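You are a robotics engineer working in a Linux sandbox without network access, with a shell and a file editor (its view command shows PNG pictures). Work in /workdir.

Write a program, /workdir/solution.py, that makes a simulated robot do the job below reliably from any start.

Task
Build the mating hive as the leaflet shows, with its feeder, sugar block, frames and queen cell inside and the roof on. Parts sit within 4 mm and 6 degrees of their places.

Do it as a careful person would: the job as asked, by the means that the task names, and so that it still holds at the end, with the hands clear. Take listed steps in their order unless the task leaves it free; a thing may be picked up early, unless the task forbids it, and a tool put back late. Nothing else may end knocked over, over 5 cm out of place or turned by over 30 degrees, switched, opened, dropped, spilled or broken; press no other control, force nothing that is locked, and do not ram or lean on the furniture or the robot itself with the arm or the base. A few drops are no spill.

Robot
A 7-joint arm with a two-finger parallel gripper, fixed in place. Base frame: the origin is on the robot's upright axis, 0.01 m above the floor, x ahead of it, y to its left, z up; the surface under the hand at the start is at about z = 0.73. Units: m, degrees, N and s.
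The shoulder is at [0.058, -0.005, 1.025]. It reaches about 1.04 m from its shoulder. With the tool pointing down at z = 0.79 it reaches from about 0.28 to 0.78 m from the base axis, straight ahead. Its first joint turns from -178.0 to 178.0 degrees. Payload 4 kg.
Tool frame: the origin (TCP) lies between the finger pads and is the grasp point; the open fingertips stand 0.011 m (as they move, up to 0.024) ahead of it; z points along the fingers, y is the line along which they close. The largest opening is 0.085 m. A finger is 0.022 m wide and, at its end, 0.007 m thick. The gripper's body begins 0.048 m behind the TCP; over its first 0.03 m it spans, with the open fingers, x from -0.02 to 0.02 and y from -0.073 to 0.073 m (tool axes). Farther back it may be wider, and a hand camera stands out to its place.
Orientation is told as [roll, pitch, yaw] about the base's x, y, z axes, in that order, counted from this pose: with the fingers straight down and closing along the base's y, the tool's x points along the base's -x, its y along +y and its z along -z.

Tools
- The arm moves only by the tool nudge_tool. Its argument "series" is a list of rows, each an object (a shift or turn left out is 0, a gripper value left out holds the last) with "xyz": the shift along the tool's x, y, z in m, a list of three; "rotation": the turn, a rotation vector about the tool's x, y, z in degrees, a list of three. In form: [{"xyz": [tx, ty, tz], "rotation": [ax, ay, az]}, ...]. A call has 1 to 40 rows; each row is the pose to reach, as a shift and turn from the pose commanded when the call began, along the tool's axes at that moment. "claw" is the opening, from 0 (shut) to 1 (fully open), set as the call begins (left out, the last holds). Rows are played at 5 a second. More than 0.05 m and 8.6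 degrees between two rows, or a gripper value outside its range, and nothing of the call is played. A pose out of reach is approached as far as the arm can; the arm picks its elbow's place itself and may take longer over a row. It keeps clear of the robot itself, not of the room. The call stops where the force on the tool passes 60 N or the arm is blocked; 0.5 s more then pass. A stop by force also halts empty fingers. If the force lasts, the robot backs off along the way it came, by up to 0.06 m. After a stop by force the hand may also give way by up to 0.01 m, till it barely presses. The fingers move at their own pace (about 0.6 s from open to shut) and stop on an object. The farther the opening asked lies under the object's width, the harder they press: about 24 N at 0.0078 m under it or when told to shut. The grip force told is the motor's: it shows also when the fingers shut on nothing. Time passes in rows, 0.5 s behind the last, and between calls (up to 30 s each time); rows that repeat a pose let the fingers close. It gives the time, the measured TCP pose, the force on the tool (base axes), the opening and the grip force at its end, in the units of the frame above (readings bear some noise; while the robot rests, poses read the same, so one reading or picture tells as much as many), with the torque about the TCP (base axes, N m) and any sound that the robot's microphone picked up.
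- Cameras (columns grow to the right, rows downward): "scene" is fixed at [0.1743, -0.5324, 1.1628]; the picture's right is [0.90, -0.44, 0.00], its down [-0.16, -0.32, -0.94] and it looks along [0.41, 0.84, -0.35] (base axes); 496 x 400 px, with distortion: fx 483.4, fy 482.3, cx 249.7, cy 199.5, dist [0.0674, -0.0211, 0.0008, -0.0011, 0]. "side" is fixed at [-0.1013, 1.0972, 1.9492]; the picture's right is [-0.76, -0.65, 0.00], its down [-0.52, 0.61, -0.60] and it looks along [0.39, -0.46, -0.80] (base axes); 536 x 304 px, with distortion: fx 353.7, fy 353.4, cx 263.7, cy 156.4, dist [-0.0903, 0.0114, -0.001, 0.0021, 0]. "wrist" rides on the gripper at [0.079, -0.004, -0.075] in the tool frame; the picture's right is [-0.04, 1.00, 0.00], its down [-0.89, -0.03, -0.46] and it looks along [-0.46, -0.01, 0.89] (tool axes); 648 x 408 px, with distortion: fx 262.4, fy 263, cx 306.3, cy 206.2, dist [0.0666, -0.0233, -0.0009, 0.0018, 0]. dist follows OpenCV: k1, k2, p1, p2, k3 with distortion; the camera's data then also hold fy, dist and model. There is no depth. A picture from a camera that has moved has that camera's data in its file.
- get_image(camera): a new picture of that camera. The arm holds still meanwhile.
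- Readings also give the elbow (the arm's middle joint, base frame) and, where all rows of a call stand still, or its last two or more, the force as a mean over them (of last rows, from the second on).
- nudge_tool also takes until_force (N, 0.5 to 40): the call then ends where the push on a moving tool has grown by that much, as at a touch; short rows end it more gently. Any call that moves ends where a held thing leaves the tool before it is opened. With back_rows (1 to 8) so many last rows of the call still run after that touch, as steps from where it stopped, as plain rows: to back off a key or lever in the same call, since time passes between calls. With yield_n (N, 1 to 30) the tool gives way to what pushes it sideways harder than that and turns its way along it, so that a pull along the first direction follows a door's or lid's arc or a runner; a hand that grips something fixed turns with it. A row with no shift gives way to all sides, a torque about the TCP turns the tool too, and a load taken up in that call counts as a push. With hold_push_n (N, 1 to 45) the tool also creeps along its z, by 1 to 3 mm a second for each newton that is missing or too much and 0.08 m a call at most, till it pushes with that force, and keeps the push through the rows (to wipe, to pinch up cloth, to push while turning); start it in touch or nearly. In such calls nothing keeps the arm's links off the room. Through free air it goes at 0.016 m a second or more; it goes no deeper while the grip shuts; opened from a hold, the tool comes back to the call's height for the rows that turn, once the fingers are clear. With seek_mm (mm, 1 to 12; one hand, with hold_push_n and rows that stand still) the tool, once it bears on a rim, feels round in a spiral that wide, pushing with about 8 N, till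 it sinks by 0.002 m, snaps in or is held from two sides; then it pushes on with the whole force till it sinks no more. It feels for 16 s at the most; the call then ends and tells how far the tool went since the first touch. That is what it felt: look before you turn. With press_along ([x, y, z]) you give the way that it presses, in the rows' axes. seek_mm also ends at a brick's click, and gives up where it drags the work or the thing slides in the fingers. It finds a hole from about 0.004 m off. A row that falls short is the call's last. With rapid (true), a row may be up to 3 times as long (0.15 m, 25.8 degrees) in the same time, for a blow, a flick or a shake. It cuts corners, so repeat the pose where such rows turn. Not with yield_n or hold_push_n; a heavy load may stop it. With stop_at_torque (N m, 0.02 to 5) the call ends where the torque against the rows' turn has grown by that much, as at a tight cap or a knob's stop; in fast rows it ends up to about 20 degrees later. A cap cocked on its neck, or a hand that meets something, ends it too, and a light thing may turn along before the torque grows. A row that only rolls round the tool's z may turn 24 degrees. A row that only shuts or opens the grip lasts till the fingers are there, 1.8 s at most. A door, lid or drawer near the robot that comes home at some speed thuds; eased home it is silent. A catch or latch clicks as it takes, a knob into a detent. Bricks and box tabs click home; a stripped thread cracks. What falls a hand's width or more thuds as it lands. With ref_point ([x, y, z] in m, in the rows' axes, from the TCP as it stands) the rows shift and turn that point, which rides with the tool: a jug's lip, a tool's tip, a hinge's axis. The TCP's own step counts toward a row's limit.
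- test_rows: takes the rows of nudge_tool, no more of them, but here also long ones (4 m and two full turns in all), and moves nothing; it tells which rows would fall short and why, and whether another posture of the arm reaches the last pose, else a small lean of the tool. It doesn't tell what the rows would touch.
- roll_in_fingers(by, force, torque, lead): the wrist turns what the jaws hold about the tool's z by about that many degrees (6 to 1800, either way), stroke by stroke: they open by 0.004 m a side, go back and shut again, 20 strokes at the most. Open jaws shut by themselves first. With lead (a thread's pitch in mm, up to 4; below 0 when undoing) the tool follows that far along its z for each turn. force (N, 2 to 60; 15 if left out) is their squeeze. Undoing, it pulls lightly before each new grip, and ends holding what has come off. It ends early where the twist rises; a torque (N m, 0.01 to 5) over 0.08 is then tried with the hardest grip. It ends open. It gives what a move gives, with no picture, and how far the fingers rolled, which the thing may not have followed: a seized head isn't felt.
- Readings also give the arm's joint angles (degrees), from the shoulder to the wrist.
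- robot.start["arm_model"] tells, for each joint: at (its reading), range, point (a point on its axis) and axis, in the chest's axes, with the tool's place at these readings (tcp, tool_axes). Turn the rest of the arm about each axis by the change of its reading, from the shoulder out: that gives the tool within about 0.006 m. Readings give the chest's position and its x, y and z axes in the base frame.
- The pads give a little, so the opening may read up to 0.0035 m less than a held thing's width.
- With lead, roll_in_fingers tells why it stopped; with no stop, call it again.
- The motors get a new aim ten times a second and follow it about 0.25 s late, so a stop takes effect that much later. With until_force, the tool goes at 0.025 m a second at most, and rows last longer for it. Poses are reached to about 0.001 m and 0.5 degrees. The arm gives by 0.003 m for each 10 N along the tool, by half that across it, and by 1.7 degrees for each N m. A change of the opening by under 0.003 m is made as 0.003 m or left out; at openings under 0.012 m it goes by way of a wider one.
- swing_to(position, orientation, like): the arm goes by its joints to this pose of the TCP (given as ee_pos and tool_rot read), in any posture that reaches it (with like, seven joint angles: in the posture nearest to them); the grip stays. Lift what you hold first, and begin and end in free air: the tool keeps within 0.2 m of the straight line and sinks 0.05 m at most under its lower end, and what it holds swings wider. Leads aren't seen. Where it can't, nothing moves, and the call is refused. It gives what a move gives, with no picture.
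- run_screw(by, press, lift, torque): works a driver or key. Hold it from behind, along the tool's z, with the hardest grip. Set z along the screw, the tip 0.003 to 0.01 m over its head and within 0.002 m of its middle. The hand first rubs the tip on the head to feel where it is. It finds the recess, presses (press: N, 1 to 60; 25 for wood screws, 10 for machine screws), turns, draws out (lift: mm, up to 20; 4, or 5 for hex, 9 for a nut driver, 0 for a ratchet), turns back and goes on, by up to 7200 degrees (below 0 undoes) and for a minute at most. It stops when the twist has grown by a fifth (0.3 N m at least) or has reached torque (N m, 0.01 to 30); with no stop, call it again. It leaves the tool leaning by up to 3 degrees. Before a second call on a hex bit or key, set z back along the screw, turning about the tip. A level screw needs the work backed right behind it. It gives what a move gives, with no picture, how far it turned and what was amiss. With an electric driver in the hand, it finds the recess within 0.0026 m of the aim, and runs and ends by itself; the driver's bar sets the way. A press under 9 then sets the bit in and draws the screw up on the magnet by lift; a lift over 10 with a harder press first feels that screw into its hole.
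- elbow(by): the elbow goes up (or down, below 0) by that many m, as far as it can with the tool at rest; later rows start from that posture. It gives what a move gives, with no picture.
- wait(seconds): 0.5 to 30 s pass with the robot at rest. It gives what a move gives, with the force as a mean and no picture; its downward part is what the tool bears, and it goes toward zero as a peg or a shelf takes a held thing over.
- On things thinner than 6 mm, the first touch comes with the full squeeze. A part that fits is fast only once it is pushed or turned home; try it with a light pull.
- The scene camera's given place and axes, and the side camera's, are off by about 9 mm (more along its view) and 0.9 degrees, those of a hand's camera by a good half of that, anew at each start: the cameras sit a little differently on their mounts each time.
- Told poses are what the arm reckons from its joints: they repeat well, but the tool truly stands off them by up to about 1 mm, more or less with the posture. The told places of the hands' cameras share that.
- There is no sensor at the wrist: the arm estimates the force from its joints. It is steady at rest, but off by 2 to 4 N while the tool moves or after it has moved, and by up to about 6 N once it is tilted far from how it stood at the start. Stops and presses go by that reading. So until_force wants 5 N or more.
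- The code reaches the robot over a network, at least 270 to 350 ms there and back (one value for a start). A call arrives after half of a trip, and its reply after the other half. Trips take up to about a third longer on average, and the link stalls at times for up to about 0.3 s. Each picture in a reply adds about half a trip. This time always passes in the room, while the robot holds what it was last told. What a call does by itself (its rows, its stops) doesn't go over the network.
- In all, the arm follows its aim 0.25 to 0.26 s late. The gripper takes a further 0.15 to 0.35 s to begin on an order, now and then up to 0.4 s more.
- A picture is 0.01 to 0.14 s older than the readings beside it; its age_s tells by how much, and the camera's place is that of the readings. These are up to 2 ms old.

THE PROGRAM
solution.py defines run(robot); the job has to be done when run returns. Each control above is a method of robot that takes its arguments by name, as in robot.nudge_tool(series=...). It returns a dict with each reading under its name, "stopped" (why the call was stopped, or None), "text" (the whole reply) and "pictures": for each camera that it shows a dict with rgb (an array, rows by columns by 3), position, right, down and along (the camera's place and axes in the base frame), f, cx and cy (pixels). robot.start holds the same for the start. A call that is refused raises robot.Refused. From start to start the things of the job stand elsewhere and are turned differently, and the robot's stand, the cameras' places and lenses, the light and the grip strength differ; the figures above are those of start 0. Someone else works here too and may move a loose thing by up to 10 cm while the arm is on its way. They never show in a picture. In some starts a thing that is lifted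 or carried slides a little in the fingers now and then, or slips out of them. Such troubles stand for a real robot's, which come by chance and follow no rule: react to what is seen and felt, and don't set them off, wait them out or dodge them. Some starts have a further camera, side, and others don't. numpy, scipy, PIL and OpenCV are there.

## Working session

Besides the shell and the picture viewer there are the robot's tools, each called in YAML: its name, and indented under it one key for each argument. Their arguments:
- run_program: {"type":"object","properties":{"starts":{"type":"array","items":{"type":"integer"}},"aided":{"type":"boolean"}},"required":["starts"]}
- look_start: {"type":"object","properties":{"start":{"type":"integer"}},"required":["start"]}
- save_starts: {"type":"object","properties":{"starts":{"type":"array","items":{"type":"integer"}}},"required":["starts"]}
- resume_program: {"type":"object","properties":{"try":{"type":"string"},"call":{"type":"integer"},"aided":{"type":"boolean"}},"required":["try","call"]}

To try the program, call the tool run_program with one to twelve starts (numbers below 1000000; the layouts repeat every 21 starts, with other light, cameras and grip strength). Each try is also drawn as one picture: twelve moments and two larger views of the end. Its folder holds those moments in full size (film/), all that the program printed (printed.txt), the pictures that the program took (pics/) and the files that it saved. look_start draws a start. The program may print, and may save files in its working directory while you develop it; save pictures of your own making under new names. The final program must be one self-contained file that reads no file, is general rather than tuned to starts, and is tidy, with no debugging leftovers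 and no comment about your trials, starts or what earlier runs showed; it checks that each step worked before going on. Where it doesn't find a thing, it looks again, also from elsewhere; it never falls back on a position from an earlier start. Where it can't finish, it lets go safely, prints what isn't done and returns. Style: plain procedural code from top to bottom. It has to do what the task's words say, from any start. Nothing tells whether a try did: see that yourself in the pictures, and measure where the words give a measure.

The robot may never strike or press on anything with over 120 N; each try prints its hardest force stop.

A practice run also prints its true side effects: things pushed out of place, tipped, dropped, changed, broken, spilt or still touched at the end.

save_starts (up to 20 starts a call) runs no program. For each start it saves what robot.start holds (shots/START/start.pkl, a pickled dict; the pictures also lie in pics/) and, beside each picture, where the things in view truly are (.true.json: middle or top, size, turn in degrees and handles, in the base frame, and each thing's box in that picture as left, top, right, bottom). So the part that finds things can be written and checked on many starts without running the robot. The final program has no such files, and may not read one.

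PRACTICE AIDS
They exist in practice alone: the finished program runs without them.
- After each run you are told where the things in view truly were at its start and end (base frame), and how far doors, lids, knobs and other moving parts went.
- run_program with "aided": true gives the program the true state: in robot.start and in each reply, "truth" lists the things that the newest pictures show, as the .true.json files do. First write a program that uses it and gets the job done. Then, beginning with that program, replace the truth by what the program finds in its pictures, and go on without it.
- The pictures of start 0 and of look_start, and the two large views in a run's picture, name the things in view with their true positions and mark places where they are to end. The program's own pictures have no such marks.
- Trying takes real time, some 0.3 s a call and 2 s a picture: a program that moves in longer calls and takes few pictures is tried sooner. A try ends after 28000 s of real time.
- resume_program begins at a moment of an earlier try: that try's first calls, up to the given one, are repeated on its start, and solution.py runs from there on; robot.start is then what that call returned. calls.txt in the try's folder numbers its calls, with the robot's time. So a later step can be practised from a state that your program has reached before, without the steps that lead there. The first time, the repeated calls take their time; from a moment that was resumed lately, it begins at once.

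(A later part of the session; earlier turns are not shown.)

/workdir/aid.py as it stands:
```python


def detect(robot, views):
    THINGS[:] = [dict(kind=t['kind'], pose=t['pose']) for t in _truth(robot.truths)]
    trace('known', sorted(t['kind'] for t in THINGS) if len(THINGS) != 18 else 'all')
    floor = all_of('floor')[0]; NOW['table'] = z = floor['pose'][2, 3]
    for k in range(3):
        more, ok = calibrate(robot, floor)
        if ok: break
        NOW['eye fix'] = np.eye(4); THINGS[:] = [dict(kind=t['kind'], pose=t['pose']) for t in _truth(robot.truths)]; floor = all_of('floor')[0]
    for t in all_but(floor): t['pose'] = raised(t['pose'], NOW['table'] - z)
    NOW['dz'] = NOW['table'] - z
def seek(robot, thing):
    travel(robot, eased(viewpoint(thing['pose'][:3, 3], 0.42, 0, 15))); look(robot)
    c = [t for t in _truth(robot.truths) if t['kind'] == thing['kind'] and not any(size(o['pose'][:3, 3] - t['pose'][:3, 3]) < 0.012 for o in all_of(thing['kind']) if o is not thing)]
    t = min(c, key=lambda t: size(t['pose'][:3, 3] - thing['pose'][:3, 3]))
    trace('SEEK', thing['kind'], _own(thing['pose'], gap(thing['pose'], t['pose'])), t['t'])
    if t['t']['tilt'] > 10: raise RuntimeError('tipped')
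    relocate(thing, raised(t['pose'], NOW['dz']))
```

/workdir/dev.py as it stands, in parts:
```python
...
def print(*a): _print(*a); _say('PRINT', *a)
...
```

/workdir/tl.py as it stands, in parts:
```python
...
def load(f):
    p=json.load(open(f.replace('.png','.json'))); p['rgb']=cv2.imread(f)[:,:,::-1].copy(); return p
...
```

View /workdir/runs/010_start2/film.png

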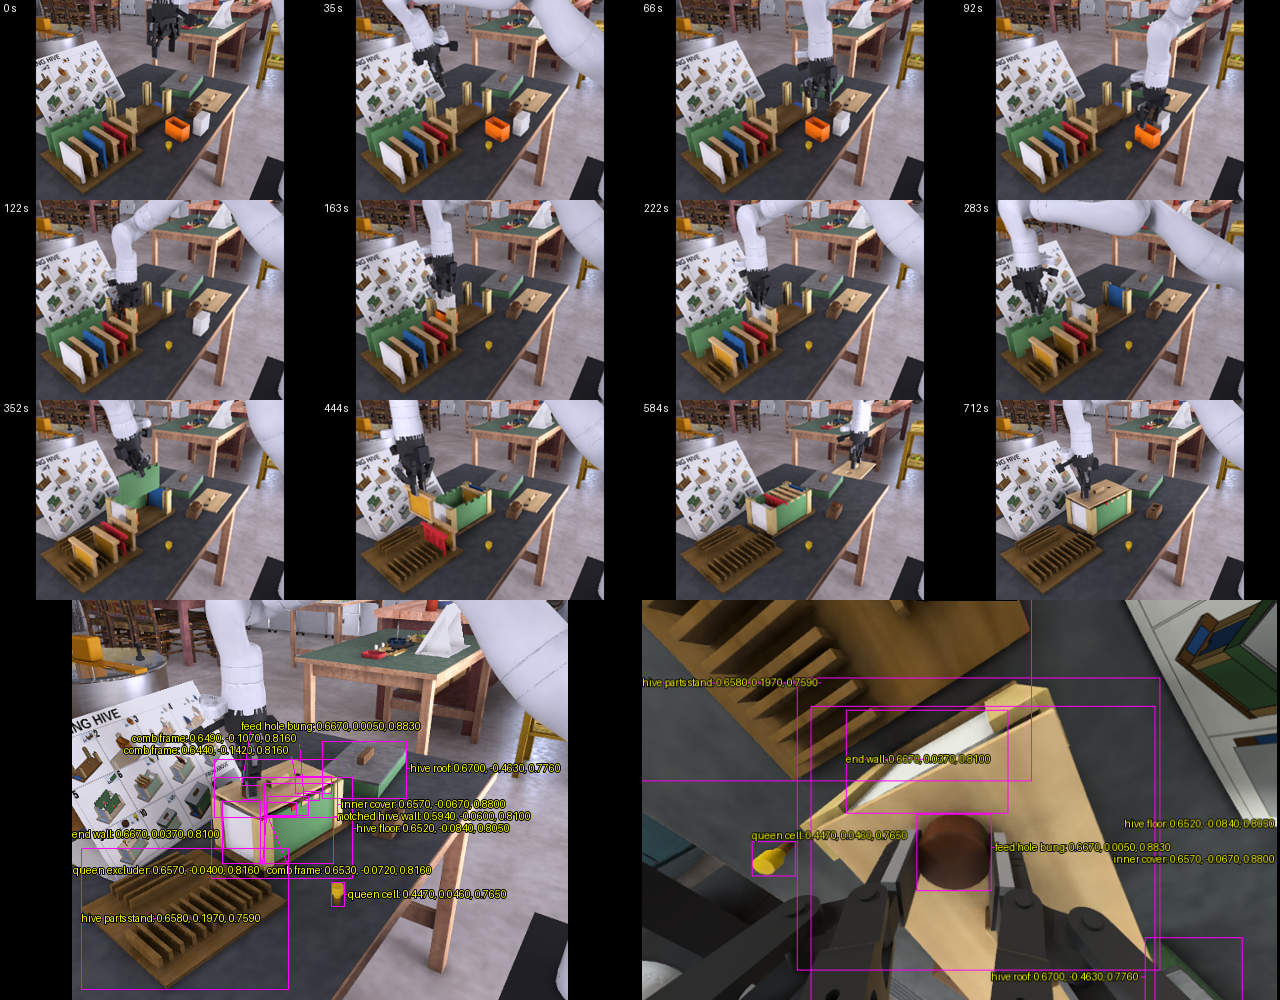

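```bash
cd /workdir; f(){ grep -v -E "^ *[0-9]+ +[0-9.]+ +(grip|track|guide)" $1 | cut -c1-150; }; f runs/010_start2/trace.txt | grep -A12 "PLAN ('bung" | grep -E "lowered|closed"; echo; f runs/010_start0/trace.txt | sed -n '151,175p' | grep lowered; echo; f runs/010_start16/trace.txt | grep -A40 "PLAN ('side" | grep lowered;  grep SLID runs/010_start16/trace.txt | cut -c1-150; head -48 runs/008_start14/printed.txt | grep -E "^(ax0|ax1|zero|arr)" | cut -c1-120 | head -24
```

```text
 303  629.4  closed 33.6 of 33.8 F [-1.2  0.4  1.1]
 314  648.4  lowered to -1.5 STOP [-1.0 -0.1  3.0  0.3  0.1  0.1] arm [-1.1 -0.2  0.0  0.3 -0.0  0.1] F [-2.0  0.0  2.2]
 319  655.4  lowered to -1.5 STOP [-0.7  0.8  2.8 -0.1  0.0 -0.0] arm [-0.6  0.4  0.0 -0.1  0.1  0.3] F [-1.8 -0.1  0.1]
 324  662.4  lowered to -1.5 STOP [-0.3  0.8  2.7  0.0  0.1 -0.5] arm [-1.0 -0.3 -0.0  0.0  0.1 -0.1] F [-1.5 -0.6  0.6]
 329  669.5  lowered to -1.5 STOP [-1.5  1.1  3.0  0.0  0.0 -0.1] arm [-0.5  0.1  0.0  0.0  0.0  0.0] F [-1.4 -0.2 -0.4]

 428  898.4  lowered to -1.5 STOP [-0.3 -0.2  5.5 -0.0  0.0 -0.0] arm [-0.3 -0.1 -0.0 -0.0  0.1  0.0] F [ 2.0  0.7 -0.9]
 433  905.3  lowered to -1.5 STOP [-0.1 -0.6  5.4 -0.1  0.0  0.1] arm [-0.1 -0.5 -0.0 -0.1  0.0  0.1] F [ 2.5  0.6 -2.2]
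 438  912.1  lowered to -1.5 STOP [ 0.1 -0.5  5.5 -0.1  0.0  0.1] arm [-0.8 -0.4 -0.0 -0.1  0.1  0.1] F [ 0.3  0.7 -1.7]
 443  919.4  lowered to -1.5 STOP [ 0.2 -1.0  6.9 -0.1 -0.6 -0.1] arm [-0.4 -1.0  0.0 -0.1  0.1  0.0] F [ 0.7 -2.2 -3.2]
 448  926.3  lowered to -1.5 STOP [-0.1 -1.0  6.1 -0.1 -0.1  0.0] arm [ 0.2 -1.6 -0.0 -0.1  0.2 -0.2] F [ 1.1  0.0 -4.2]
 453  933.1  lowered to -1.5 STOP [-0.1 -2.6  5.9 -0.1 -0.2  0.1] arm [-0.0 -1.5 -0.0 -0.1  0.5  0.1] F [-0.7 -1.8 -3.6]
 458  939.9  lowered to -1.5 STOP [ 0.1 -0.9  5.5 -0.1  0.1 -0.0] arm [-0.9 -1.7 -0.0 -0.0  0.4 -0.1] F [ 1.2 -0.6 -2.9]
 463  946.6  lowered to -1.5 STOP [ 0.7 -2.3  8.7 -0.2 -1.5 -0.1] arm [-0.2 -1.1  0.0 -0.1 -0.1  0.1] F [-0.2 -2.4 -3.4]
 470  956.1  lowered to -1.5 STOP [ 0.4 -1.8  6.6 -0.1 -0.2  0.1] arm [-1.1 -0.8  0.0 -0.1  0.4  0.0] F [-0.2 -0.9 -3.7]
 475  962.6  lowered to -1.5 STOP [-4.9 -0.1  9.7 -0.4 -2.1  0.1] arm [-0.2 -1.2  0.0 -0.2  0.1  0.1] F [ 0.9 -0.9 -3.2]

 145  320.1  lowered to 94.0 STOP [ 0.2 -0.1 98.3  0.1 -0.2 -0.1] arm [-0.8  0.0  0.0  0.1 -0.2 -0.0] F [ 1.5 -1.4  2.8]
 150  327.1  lowered to 88.7 STOP [ 1.0 -0.8 97.2  0.1 -0.3 -0.4] arm [-0.0 -0.5 -0.0  0.1 -0.2 -0.2] F [-1.1 -2.2  1.4]
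 155  334.3  lowered to 87.7 STOP [ 0.8 -0.2 97.1  0.1 -0.1 -0.1] arm [-0.1 -0.0  0.0  0.1 -0.1 -0.1] F [ 1.2 -2.4  0.1]
 160  341.3  lowered to 87.3 STOP [-1.6 -0.3 96.8  0.1 -0.3  0.0] arm [ 0.3 -0.0 -0.0  0.1 -0.2 -0.0] F [ 0.4 -2.2  0.8]
 165  348.1  lowered to 87.2 STOP [-0.5  0.4 96.9  0.1 -0.3 -0.0] arm [-0.1 -0.3 -0.0  0.1 -0.3 -0.0] F [-1.1 -2.7  1.7]
 170  354.9  lowered to 87.5 STOP [ 0.1 -0.8 98.5  0.4 -0.0 -0.4] arm [ 0.5 -0.7  0.0  0.4  0.0 -0.3] F [-0.6 -2.6 -1.5]
 175  362.6  lowered to 89.2 free [ 2.3  0.2 93.9 -0.0 -0.6  0.3] arm [-0.3 -0.4  4.3 -0.0 -0.6  0.2] F [ 1.2 -1.0  5.1]
 180  369.6  lowered to 84.9 STOP [  1.7  -1.2 100.9   0.4  -0.0  -0.1] arm [ 3.4 -1.0 -0.0  0.4  0.1  0.1] F [-0.2 -2.7  0.4]
 187  379.2  lowered to 91.6 STOP [ 4.5 -1.1 96.8  0.4 -0.1 -0.2] arm [ 3.5 -1.0 -0.0  0.4 -0.1 -0.1] F [ 0.4 -3.0  0.9]
 192  386.3  lowered to 87.5 STOP [ 3.8  1.0 96.9  0.4 -0.2 -0.2] arm [ 3.5 -0.7 -0.0  0.4 -0.2 -0.2] F [ 0.6 -2.2  0.9]
 167  350.4   grip 0.61/100/0.98 [-0.1 -0.0  0.0  0.0 -0.0  0.0] 0.75/100/1.00 [ 1.0 -0.0  0.1 -0.0 -1.0  0.0] SLID pic 59
arrive   cmd [ 0. -0.  0.  0.  0.  0.] err [ 0.3   0.7  -0.1  -0.2  -0.1   0.05] F [1.4, 0.0, 0.4] [-0.06, 0.27, 0.03]
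zero     cmd [0. 0. 0. 0. 0. 0.] err [ 0.2   0.3   0.3  -0.1  -0.1  -0.05] F [1.2, -0.4, 0.2] [0.0, 0.23, 0.02]
zero     cmd [0. 0. 0. 0. 0. 0.] err [ 0.2   0.3   0.2  -0.1  -0.1  -0.05] F [1.2, -0.4, 0.2] [-0.01, 0.22, 0.03]
zero     cmd [0. 0. 0. 0. 0. 0.] err [ 0.2   0.2   0.2  -0.1  -0.1  -0.05] F [1.1, -0.4, 0.1] [0.0, 0.22, 0.03]
zero8    cmd [0. 0. 0. 0. 0. 0.] err [ 0.2   0.3   0.2  -0.1  -0.1  -0.05] F [1.2, -0.4, 0.1] [0.0, 0.22, 0.02]
ax0      cmd [0.2 0.  0.  0.  0.  0. ] err [ 0.    0.3   0.2  -0.1  -0.1  -0.05] F [1.2, -0.4, 0.2] [0.0, 0.23, 0.03]
ax0      cmd [0.4 0.  0.  0.  0.  0. ] err [-0.2   0.3   0.2  -0.1  -0.1  -0.05] F [1.2, -0.4, 0.1] [0.0, 0.22, 0.02]
ax0      cmd [0.6 0.  0.  0.  0.  0. ] err [-0.4   0.3   0.2  -0.1  -0.1  -0.05] F [1.2, -0.4, 0.2] [0.0, 0.23, 0.02]
ax0      cmd [0.8 0.  0.  0.  0.  0. ] err [ 0.    0.5   0.3  -0.1  -0.1  -0.05] F [1.7, -0.4, 0.1] [0.0, 0.33, -0.03]
ax0      cmd [1. 0. 0. 0. 0. 0.] err [-0.1   0.5   0.3  -0.1  -0.1  -0.05] F [1.6, -0.3, 0.1] [-0.01, 0.32, -0.03]
ax0      cmd [1.2 0.  0.  0.  0.  0. ] err [-0.3   0.5   0.4  -0.1  -0.1  -0.05] F [1.6, -0.3, 0.1] [-0.01, 0.33, -0.02]
ax0      cmd [1. 0. 0. 0. 0. 0.] err [-0.1   0.5   0.4  -0.1  -0.1  -0.05] F [1.6, -0.3, 0.1] [0.01, 0.32, -0.02]
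ax0      cmd [0.8 0.  0.  0.  0.  0. ] err [ 0.1   0.5   0.4  -0.1  -0.1  -0.05] F [1.6, -0.3, 0.1] [0.0, 0.32, -0.03]
ax0      cmd [0.6 0.  0.  0.  0.  0. ] err [ 0.3   0.5   0.4  -0.1  -0.1  -0.05] F [1.6, -0.3, 0.1] [0.0, 0.32, -0.04]
ax0      cmd [0.4 0.  0.  0.  0.  0. ] err [-0.3   0.    0.2  -0.1  -0.1  -0.05] F [2.2, -1.2, 1.3] [0.15, 0.41, 0.03]
ax0      cmd [0.2 0.  0.  0.  0.  0. ] err [-0.2   0.    0.1  -0.1  -0.1  -0.05] F [2.2, -1.3, 1.2] [0.16, 0.4, 0.02]
ax0      cmd [0. 0. 0. 0. 0. 0.] err [ 0.    0.    0.2  -0.1  -0.1  -0.05] F [2.2, -1.3, 1.3] [0.17, 0.41, 0.03]
ax0      cmd [-0.2  0.   0.   0.   0.   0. ] err [ 0.2   0.    0.2  -0.1  -0.1  -0.05] F [2.2, -1.2, 1.3] [0.16, 0.41, 0
ax0      cmd [-0.4  0.   0.   0.   0.   0. ] err [ 0.4   0.    0.2  -0.1  -0.1  -0.05] F [2.2, -1.3, 1.2] [0.16, 0.4, 0.
ax0      cmd [-0.6  0.   0.   0.   0.   0. ] err [ 0.1  -0.1   0.5  -0.1  -0.2  -0.05] F [2.4, 0.8, 0.8] [-0.13, 0.44, 0
ax0      cmd [0. 0. 0. 0. 0. 0.] err [-0.5  -0.1   0.1  -0.1  -0.1  -0.05] F [2.3, 0.7, 0.7] [-0.13, 0.43, 0.03]
ax1      cmd [0.  0.2 0.  0.  0.  0. ] err [-0.5  -0.3   0.2  -0.1  -0.1  -0.05] F [2.2, 0.7, 0.7] [-0.13, 0.42, 0.02]
ax1      cmd [0.  0.4 0.  0.  0.  0. ] err [-0.5  -0.5   0.1  -0.1  -0.1  -0.05] F [2.2, 0.6, 0.7] [-0.12, 0.42, 0.03]
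ax1      cmd [0.  0.6 0.  0.  0.  0. ] err [-0.5  -0.7   0.1  -0.1  -0.1  -0.05] F [2.3, 0.7, 0.7] [-0.12, 0.43, 0.02]
```

```bash
cd /workdir; python - <<'E'
import pickle,numpy as np
L=pickle.load(open('runs/010_start16/log.pkl','rb'))
for k in (141,143,144,146,148,149,151,153,154):
    n,kw,r,x=L[k]; print(k,n,len(kw.get('series',[])),r.get('ee_pos'),r.get('tool_rot'),r.get('wrist_force'),r.get('moment'),r.get('stopped'))
print(L[144][2]['text'][-420:])
for k in range(135,193):
    if L[k][0]=='get_image': print(k,[(t['centre'],t['yaw'],t['tilt']) for t in L[k][2]['truth'] if t['name'] in('hive floor',) or t['name']=='notched hive wall' and t['centre'][2]>0.85])
E
```

```text
141 nudge_tool 9 [0.6658, -0.1495, 0.9609] [0.3, 0.2, 112.9] [1.4, -0.9, 0.4] [0.11, 0.2, -0.1] None
143 nudge_tool 2 [0.6657, -0.1488, 0.9576] [0.3, 0.3, 112.9] [1.1, -4.2, 1.0] [0.63, 0.13, -0.24] None
144 nudge_tool 11 [0.6656, -0.1486, 0.948] [0.2, 0.6, 112.9] [1.5, -1.4, 2.8] [0.3, 0.28, -0.05] stopped in row 11: the force on the tool changed by as much as was asked; the commanded pose now lies on the row's line, as far along as the tool got
146 nudge_tool 3 [0.6658, -0.1491, 0.9562] [0.2, 0.6, 112.9] [1.1, -2.0, -2.0] [0.31, 0.04, -0.12] None
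148 nudge_tool 2 [0.6663, -0.1502, 0.9531] [0.3, 0.6, 112.9] [0.6, -0.7, -0.8] [0.12, 0.05, -0.01] None
149 nudge_tool 10 [0.6656, -0.15, 0.9471] [0.2, 0.6, 112.7] [-1.1, -2.2, 1.4] [0.37, -0.19, -0.07] stopped in row 9: the force on the tool changed by as much as was asked; the commanded pose now lies on the row's line, as far along as the tool got
151 nudge_tool 3 [0.6659, -0.1503, 0.9553] [0.2, 0.1, 112.8] [-0.1, -1.5, -1.4] [0.24, -0.1, -0.19] None
153 nudge_tool 2 [0.6654, -0.149, 0.9531] [0.2, 0.1, 112.8] [0.3, -2.4, -0.7] [0.45, 0.02, -0.09] None
154 nudge_tool 11 [0.6658, -0.1492, 0.9472] [0.2, 0.4, 113.0] [1.2, -2.4, 0.1] [0.47, 0.19, -0.09] stopped in row 8: the force on the tool changed by as much as was asked; the commanded pose now lies on the row's line, as far along as the tool got
grasp_force: 32.1
joint angles: [-2.8, 49.1, 27.8, 51.9, -20.3, 82.7, -42.7]
elbow: [0.379, -0.0219, 1.298]
joints allow a turn about the tool's z of: [140.0, -240.0]
chest position: [-0.0001, -0.0, 1.0247]
chest axes: [[1.0, 0.0, 0.0], [0.0, 1.0, 0.0], [0.0, 0.0, 1.0]]
stopped in row 11: the force on the tool changed by as much as was asked; the commanded pose now lies on the row's line, as far along as the tool got
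136 [([0.604, -0.157, 0.803], -67.0, 0)]
139 [([0.604, -0.157, 0.803], -67.0, 0), ([0.666, -0.149, 0.952], -67.0, 0)]
142 [([0.604, -0.157, 0.803], -67.0, 0), ([0.666, -0.15, 0.919], -67.0, 0)]
145 [([0.604, -0.157, 0.803], -67.0, 0), ([0.666, -0.149, 0.906], -67.0, 1)]
147 [([0.604, -0.157, 0.803], -67.0, 0), ([0.666, -0.149, 0.914], -67.0, 1)]
150 [([0.604, -0.157, 0.803], -67.0, 0), ([0.666, -0.15, 0.905], -67.0, 2)]
152 [([0.604, -0.157, 0.803], -67.0, 0), ([0.666, -0.151, 0.913], -67.0, 1)]
155 [([0.604, -0.157, 0.803], -67.0, 0), ([0.666, -0.15, 0.905], -67.0, 2)]
157 [([0.604, -0.157, 0.803], -67.0, 0), ([0.666, -0.15, 0.913], -67.0, 2)]
160 [([0.604, -0.157, 0.803], -67.0, 0), ([0.666, -0.148, 0.905], -67.0, 2)]
162 [([0.604, -0.157, 0.803], -67.0, 0), ([0.665, -0.148, 0.913], -67.0, 2)]
165 [([0.604, -0.157, 0.803], -67.0, 0), ([0.666, -0.149, 0.905], -67.0, 2)]
167 [([0.604, -0.157, 0.803], -67.0, 0), ([0.666, -0.149, 0.913], -67.0, 2)]
170 [([0.604, -0.157, 0.803], -67.0, 0), ([0.665, -0.15, 0.907], -67.0, 1)]
172 [([0.604, -0.157, 0.803], -67.0, 0), ([0.665, -0.15, 0.916], -67.0, 1)]
175 [([0.604, -0.157, 0.803], -67.0, 0), ([0.668, -0.151, 0.902], -67.0, 4)]
177 [([0.604, -0.157, 0.803], -67.0, 0), ([0.667, -0.151, 0.912], -67.0, 3)]
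180 [([0.604, -0.157, 0.803], -67.0, 0), ([0.666, -0.153, 0.91], -67.0, 2)]
182 [([0.604, -0.157, 0.803], -67.0, 0), ([0.665, -0.152, 0.919], -67.0, 2)]
184 [([0.604, -0.157, 0.803], -67.0, 0), ([0.667, -0.154, 0.918], -67.0, 2)]
187 [([0.604, -0.157, 0.803], -67.0, 0), ([0.667, -0.155, 0.906], -67.0, 2)]
189 [([0.604, -0.157, 0.803], -67.0, 0), ([0.666, -0.155, 0.914], -67.0, 2)]
192 [([0.604, -0.157, 0.803], -67.0, 0), ([0.668, -0.153, 0.905], -67.0, 2)]
```

```bash
cd /workdir; python - <<'E'
import pickle,numpy as np
for st in (0,2,3,16):
    L=pickle.load(open(f'runs/010_start{st}/log.pkl','rb'))
    print(st,'swing',L[2][0],L[2][1].get('like'),L[2][2]['joint angles'],'max|j3|',max(abs(l[2]['joint angles'][2]) for l in L[3:] if 'joint angles' in l[2]))
    for k,l in enumerate(L):
        if l[0]=='elbow' and st in(2,3): print(' ',L[k-1][2]['joint angles'],L[k-1][2]['elbow'][2],'->',l[2]['joint angles'],l[2]['elbow'][2],round(l[2]['t']-L[k-1][2]['t'],1),(np.array(l[2]['ee_pos'])-L[k-1][2]['ee_pos']).round(4))
E
grep -A70 "PLAN ('bung" runs/010_start2/trace.txt | tail -32 | grep -v -E "track|guide" | cut -c1-140
```

```text
0 swing swing_to [np.float64(-20.621427088314768), 20, 0, 85, 0, 70, np.float64(-0.0)] [-13.1, 26.3, 13.9, 62.8, -6.2, 91.7, 4.8] max|j3| 63.1
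2 swing swing_to [np.float64(-68.24272054604607), 20, 0, 85, 0, 70, np.float64(-0.0)] [-58.9, 26.3, 17.0, 63.1, -7.5, 91.5, 5.8] max|j3| 51.0
  [24.3, 52.4, 32.6, 48.0, -1.8, 88.4, -138.3] 1.2789 -> [22.1, 51.5, 25.9, 47.9, 3.4, 88.3, -140.9] 1.285 1.4 [0.     0.0005 0.0005]
  [-40.0, 58.8, -51.0, 43.7, 17.7, 90.2, 130.9] 1.247 -> [-39.6, 58.5, -49.6, 43.7, 16.7, 90.2, 131.3] 1.2489 2.8 [0.0004 0.0005 0.    ]
  [-59.5, 26.5, -42.3, 104.6, 20.9, 56.8, 96.5] 1.4029 -> [-38.1, 21.2, -11.8, 105.3, 5.0, 54.0, 112.0] 1.418 2.1 [ 0.      0.0004 -0.0005]
  [30.0, 39.9, 37.4, 67.2, -2.8, 81.6, -95.7] 1.3449 -> [17.4, 37.2, 11.8, 66.2, 12.5, 82.8, -107.2] 1.3589 2.0 [0.0001 0.     0.0012]
  [-13.2, 48.5, -30.6, 58.5, 22.5, 78.2, 39.7] 1.3061 -> [-5.2, 45.6, -11.1, 59.1, 7.6, 75.8, 48.2] 1.3199 1.9 [-0.0001 -0.0002  0.0004]
3 swing swing_to [np.float64(-50.08002057070024), 20, 0, 85, 0, 70, np.float64(-0.0)] [-40.1, 26.6, 18.4, 62.7, -8.1, 92.1, 6.1] max|j3| 55.2
  [27.2, 57.2, 31.5, 38.5, -2.2, 92.0, -138.1] 1.2501 -> [26.9, 57.1, 30.2, 38.4, -1.2, 92.0, -138.4] 1.2511 1.7 [-0.0001  0.0003 -0.0002]
  [-54.5, 27.3, -37.3, 114.5, -48.4, 26.1, -39.1] 1.4009 -> [-48.6, 25.3, -28.8, 114.6, -54.9, 29.6, -33.5] 1.4059 1.3 [ 0.0002  0.     -0.0002]
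  [-39.7, 60.3, -54.8, 49.2, 21.2, 87.8, 132.5] 1.238 -> [-29.7, 52.7, -19.9, 50.1, -7.2, 86.1, 147.2] 1.282 2.3 [-0.0001  0.0003  0.0003]
  [60.6, 24.3, 45.5, 123.7, 55.9, 21.1, 58.2] 1.406 -> [54.2, 22.6, 36.5, 123.4, 62.2, 24.9, 52.3] 1.412 1.5 [ 0.0003 -0.0001 -0.0003]
  [20.7, 28.7, 55.2, 107.9, -27.5, 57.9, -40.7] 1.391 -> [10.1, 24.2, 38.3, 107.5, -18.0, 54.4, -50.5] 1.407 1.7 [0.0002 0.0002 0.0002]
  [10.2, 24.3, 38.3, 107.5, -18.1, 54.4, -50.7] 1.407 -> [2.9, 22.7, 27.9, 107.2, -12.8, 53.1, -56.1] 1.412 1.4 [-0.0001 -0.0002  0.0001]
16 swing swing_to [np.float64(-67.16660996147951), 20, 0, 85, 0, 70, np.float64(-0.0)] [-57.6, 26.5, 17.7, 62.8, -7.9, 91.9, 6.3] max|j3| 51.3
 331  671.7  aim [ 1.4  0.1 -0.1 -0.0  0.0 -0.2] arm [-0.8 -0.4  0.1  0.1  0.1  0.0] F [-1.6  0.0 -2.2]
 334  676.5   grip 0.64/93/0.74 [-0.6  0.6  0.1  0.0 -0.0 -0.0] 0.64/93/0.74 [-0.8  1.0  0.4  0.9  0.5 -0.0]  pic 115
 334  676.5  lowered to -1.5 STOP [-0.9  0.9  3.2  0.1 -0.1 -0.0] arm [-0.7 -0.4  0.0  0.1  0.0  0.2] F [-1.5 -1.4  1.7]
 336  678.7   grip 0.64/93/0.75 [-0.6  0.6  0.1  0.0 -0.0 -0.0] 0.64/93/0.75 [-0.8  1.1  0.5  1.2  0.7 -0.0]  pic 116
 336  678.7  aim [ 0.9  0.1  0.3 -0.0  0.1 -0.1] arm [-0.7 -0.1 -0.3  0.1  0.1  0.2] F [-1.2 -0.2 -2.0]
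 339  683.2   grip 0.68/93/0.84 [-0.6  0.6  0.1  0.0 -0.0 -0.0] 0.72/93/0.84 [-0.7  1.0  0.4  0.8  0.5 -0.0]  pic 117
 339  683.2  lowered to -1.5 STOP [ 0.0  0.3  2.8  0.2 -0.0 -0.4] arm [-1.0 -0.2 -0.0  0.2 -0.0 -0.1] F [-2.7 -0.4  0.6]
 341  685.4   grip 0.64/93/0.74 [-0.6  0.6  0.1  0.0 -0.0 -0.0] 0.66/93/0.75 [-0.7  1.0  0.4  0.8  0.5 -0.0]  pic 118
 341  685.4  aim [-0.9  0.4  1.3 -0.1 -0.0  0.3] arm [-0.7 -0.2  0.0  0.2  0.1 -0.2] F [-1.9  0.1 -2.3]
 344  689.8   grip 0.64/93/0.75 [-0.6  0.6  0.1  0.0  0.0 -0.0] 0.66/93/0.77 [-0.8  1.0  0.4  1.1  0.6 -0.0]  pic 119
 344  689.8  lowered to -1.5 STOP [-1.1 -0.2  5.0  0.3  0.0  0.2] arm [-1.1 -0.6  0.0  0.2 -0.0  0.0] F [-0.9  0.0  1.2]
 346  691.9   grip 0.69/93/0.84 [-0.6  0.6  0.1  0.0 -0.0 -0.0] 0.66/93/0.82 [-0.8  1.0  0.4  1.0  0.6 -0.0]  pic 120
 346  691.9  aim [ 0.4  1.6  0.6 -0.1  0.0 -0.2] arm [-0.4 -0.1 -0.3  0.3  0.1  0.0] F [-1.6  0.1 -1.8]
 349  696.8   grip 0.63/93/0.84 [-0.6  0.6  0.1  0.0 -0.0 -0.0] 0.64/93/0.84 [-0.8  1.0  0.4  1.1  0.6 -0.0]  pic 121
 349  696.8  lowered to -1.5 STOP [-1.4  0.0  5.3  0.2 -0.2  0.0] arm [-0.6  0.3  0.0  0.1 -0.2 -0.1] F [-0.6 -0.5  0.4]
 351  699.1   grip 0.67/93/0.77 [-0.6  0.6  0.0  0.0 -0.0 -0.0] 0.66/93/0.77 [-0.7  1.0  0.3  0.8  0.5 -0.0]  pic 122
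 351  699.1  aim [ 1.0  0.9  0.8 -0.1  0.0 -0.2] arm [-0.3 -0.4 -0.3  0.1 -0.0 -0.1] F [-1.8 -0.7 -1.6]
 354  703.5   grip 0.64/93/0.84 [-0.6  0.6  0.0  0.0 -0.0 -0.0] 0.66/92/0.84 [-0.7  0.9  0.3  0.9  0.5 -0.0]  pic 123
 354  703.5  lowered to -1.5 STOP [ 0.4 -0.5  4.8  0.2  0.0 -0.0] arm [-0.3 -0.4 -0.0  0.2  0.0  0.0] F [-1.1 -1.0  0.2]
```

```bash
cd /workdir && ls && wc -l src/* dev.py aid.py mk.sh && cat mk.sh && cat src/a_geom.py src/b_models.py
```

```text
__pycache__
aid.py
cal.pkl
dev.py
ex1.py
ex2.py
ex3.py
ex_lib.py
fake.py
fit0.py
fit1.py
fit2.py
kin.py
lay.py
lib0.py
mk.sh
p1.py
p2.py
pics
rect.py
runs
shots
solution.py
src
start0
t.py
t1.py
t2.py
tl.py
v
vt.py
   78 src/a_geom.py
  104 src/b_models.py
  344 src/c_vision.py
  218 src/d_motion.py
  195 src/e_plan.py
  116 src/f_look.py
   57 src/g_find.py
  153 src/h_job.py
   65 dev.py
   19 aid.py
    2 mk.sh
 1351 total
#!/bin/sh
cd /workdir; cat src/*.py "$@" > solution.py; python -m py_compile solution.py && wc -l solution.py
import functools
import itertools

import cv2
import numpy as np
from scipy.spatial import ConvexHull, cKDTree
from scipy.spatial.transform import Rotation

MM = 0.001
DEG = np.pi / 180
UP = np.array([0.0, 0.0, 1.0])
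FINGERS_DOWN = np.diag([-1.0, 1.0, -1.0])


# ---------------------------------------------------------------- poses (4 x 4 matrices)

def pose(position=(0, 0, 0), axes=np.eye(3)):
    T = np.eye(4)
    T[:3, :3], T[:3, 3] = axes, position
    return T


def spin(vector):
    return cv2.Rodrigues(np.array(vector, float))[0]


def turn_of(axes):
    return Rotation.from_matrix(axes[:3, :3]).as_rotvec()


def upright(position, yaw=0.0):
    return pose(position, spin([0, 0, yaw]))


def yaw_of(T):
    return np.arctan2(T[1, 0] - T[0, 1], T[0, 0] + T[1, 1])


def inv(T):
    return pose(-T[:3, :3].T @ T[:3, 3], T[:3, :3].T)


def put(T, points):
    return points @ T[:3, :3].T + T[:3, 3]


def shifted(T, by):
    return pose(T[:3, 3] + by, T[:3, :3])


def raised(T, by):
    return shifted(T, UP * by)


def nudged(T, step):
    """T shifted by step[:3] and turned about its own origin by step[3:], in its parent's axes."""
    return pose(T[:3, 3] + step[:3], spin(step[3:]) @ T[:3, :3])


def gap(A, B):
    """The step that nudges A onto B."""
    return np.r_[B[:3, 3] - A[:3, 3], turn_of(B[:3, :3] @ A[:3, :3].T)]


def size(v):
    return np.linalg.norm(v, axis=-1)


def unit(v):
    return v / np.maximum(size(v), 1e-12)[..., None]


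def dot(a, b):
    return np.sum(a * b, -1)


def grid(*axes):
    return np.stack(np.meshgrid(*axes, indexing="ij"), -1).reshape(-1, len(axes))


# ---------------------------------------------------------------- the shapes of the things (mm)

def block(x0, x1, y0, y1, z0, z1, colour=None, corner=0.0, rim=None, hole=False):
    """A box whose upright edges are rounded by `corner` and whose level edges by `rim`."""
    low, high = np.sort(np.array([[x0, y0, z0], [x1, y1, z1]]) * MM, axis=0)
    return dict(middle=(low + high) / 2, half=(high - low) / 2, colour=colour, hole=hole,
                corner=corner * MM, rim=(corner if rim is None else rim) * MM)


def slab(x, y, z0, z1, *rest, **more):
    return block(-x, x, -y, y, z0, z1, *rest, **more)


def disc(radius, z0, z1, colour=None, rim=0.0, x=0.0, hole=False):
    return block(x - radius, x + radius, -radius, radius, z0, z1, colour, radius, rim, hole)


NOTCHES = [(-74.8, 9.7), (-38.8, 9.7), (-2.9, 9.7), (28.0, 6.7)]
TEETH = [-95.25] + [x + side * half for x, half in NOTCHES for side in (-1, 1)] + [95.25]
POST = [(110, 115.9, 44, 71, 122), (88.8, 110, 65.1, 71, 122),
        (95.8, 110, 50.9, 65.1, 116), (88.8, 99.7, 44, 54.8, 116)]
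RAILS = [(100, 7.4), (60, 3.3), (20, 7.4), (-20, 5.9), (-60, 7.4), (-100, 5.9)]
SHAPES = {
    "floor": [block(-149.5, 118, -73, 73, 0, 16, "brown", 1.7),
              block(-148, -117.5, -40, 40, 16, 16.2, "blue"),
              block(46.6, 51.5, -36, 36, 16, 22.4, "wood")]
             + [block(a * x0, a * x1, b * y0, b * y1, 16, z, "wood", 0.3)
                for x0, x1, y0, y1, z in POST for a in (1, -1) for b in (1, -1)],
    "stand": [slab(122.3, 125, 0, 8, "brown", 1.0)]
             + [block(x + s * g, x + s * (g + 6.5), -90, -10, 8, 29.5, "brown")
                for x, g in RAILS for s in (1, -1)]
             + [block(-70, 70, y + s * 5.9, y + s * 12.4, 8, 29.5, "brown")
                for y in (60, 105) for s in (1, -1)],
    "leaflet": [slab(210, 148.5, -3, 0, "white")],
    "plug block": [slab(42, 22, 0, 34, "wood")],
    "feeder": [slab(23.6, 42.6, 0, 58, "orange", 5.1, 2.3),
               slab(20.7, 39.7, 3, 58, "orange", 2.0, 0.0, hole=True)],
    "sugar block": [slab(18.5, 36, 0, 72, "white", 4.5)],
    "end wall": [slab(4.6, 50.3, 0, 100, "white", 0.9)],
    "entrance wall": [slab(4.6, 50.3, 0, 100, "blue", 0.9)],
    "side wall": [slab(95.25, 4.7, 0, 90, "green", 1.3)]
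                 + [block(x0, x1, -4.7, 4.7, 90, 100, "green", 1.3)
                    for x0, x1 in zip(TEETH[::2], TEETH[1::2])],
    "frame": [slab(9.1, 64.5, 77.9, 87.6, "wood", 1.1), slab(3, 47.8, 0, 77.9)]
             + [block(-6.3, 6.3, s * 47.8, s * 53.5, 0, 77.9, "wood") for s in (1, -1)],
    "excluder": [slab(6.2, 64.5, 77.9, 87.6, "red", 1.1), slab(2.2, 53.3, 0, 77.9, "red")],
    "cover": [slab(109.1, 64.1, 0, 6, "wood", 0.45), slab(25.1, 6.8, 6, 22, "wood", 1.5),
              disc(7.2, 0, 6, "wood", x=-57.2, hole=True), disc(13.1, 0, 6, "wood", x=71.8, hole=True)],
    "bung": [disc(16.9, 5.6, 20, "brick", 0.8), disc(12, 0, 5.6)],
    "queen cell": [disc(10.5, 27.5, 42, "yellow", 0.8), disc(6.2, 19, 27.5, "yellow"), disc(4.5, 0, 19)],
    "roof": [slab(124.2, 79.4, 0, 41, "grey", 2.1), slab(39.1, 9.4, 41, 65, "wood", 2.5)],
}
ROUND = ("bung", "queen cell")
ONE_WAY = ("floor", "hive", "stand", "leaflet", "side wall", "cover")


def fingertip(width):
    """How far the fingertips stand ahead of the TCP at this opening."""
    return np.sqrt(0.0575 ** 2 - (width / 2 - 0.0057) ** 2) - 0.033


def hand_shape(width):
    """The hand in the tool's axes; the last three blocks are the wrist and the camera."""
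    h, t = width / 2 / MM, fingertip(width) / MM
    finger = [(11, h, h + 7.5, t - 16, t), (11, h, h + 12, t - 38, t - 16),
              (14, h + 1, h + 18, t - 46, t - 32), (19.5, h + 1, h + 31, t - 58, t - 42),
              (19.5, 6, max(h + 31, 64), -96, t - 58)]
    return ([block(-x, x, s * y0, s * y1, z0, z1) for x, y0, y1, z0, z1 in finger for s in (1, -1)]
            + [slab(20, 45, -100, -62), slab(38, 38, -150, -85), block(-60, -35, -20, 20, -128, -82),
               block(-46, 90, -48, 48, -320, -145), block(35, 70, -10, 10, -135, -95),
               block(65, 112, -27, 27, -120, -72)])


def solid(shape):
    return [b for b in shape if not b["hole"]]


def boxes(shape, T):
    """The blocks of a shape at pose T, one to a row: middle, half size and axes."""
    rows = np.array([np.r_[b["middle"], b["half"], T[:3, :3].T.ravel()] for b in solid(shape)])
    rows[:, :3] = put(T, rows[:, :3])
    return rows


def corners(rows):
    signs = grid(*[[-1, 1]] * 3)
    return (rows[:, None, :3] + (signs * rows[:, None, 3:6]) @ rows[:, 6:].reshape(-1, 3, 3)).reshape(-1, 3)


def clearance(first, second, enough=0.02):
    """The least distance between two sets of boxes (by separating axes), up to `enough`."""
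    spans = [dot(np.abs(r[:, 6:].reshape(-1, 3, 3)).swapaxes(1, 2), r[:, None, 3:6]) for r in (first, second)]
    apart = np.abs(first[:, None, :3] - second[:, :3]) - spans[0][:, None] - spans[1]
    i, j = np.nonzero(apart.max(-1) < enough)
    if not len(i):
        return enough
    a, b = first[i, 6:].reshape(-1, 3, 3), second[j, 6:].reshape(-1, 3, 3)
    axes = np.concatenate([a, b, unit(np.cross(a[:, :, None], b[:, None])).reshape(-1, 9, 3)], 1)
    room = (np.abs(dot(axes, (first[i, :3] - second[j, :3])[:, None]))
            - dot(np.abs(axes @ a.swapaxes(1, 2)), first[i, None, 3:6])
            - dot(np.abs(axes @ b.swapaxes(1, 2)), second[j, None, 3:6]))
    return min(enough, np.where(size(axes) > 0.5, room, -1).max(1).min())
```

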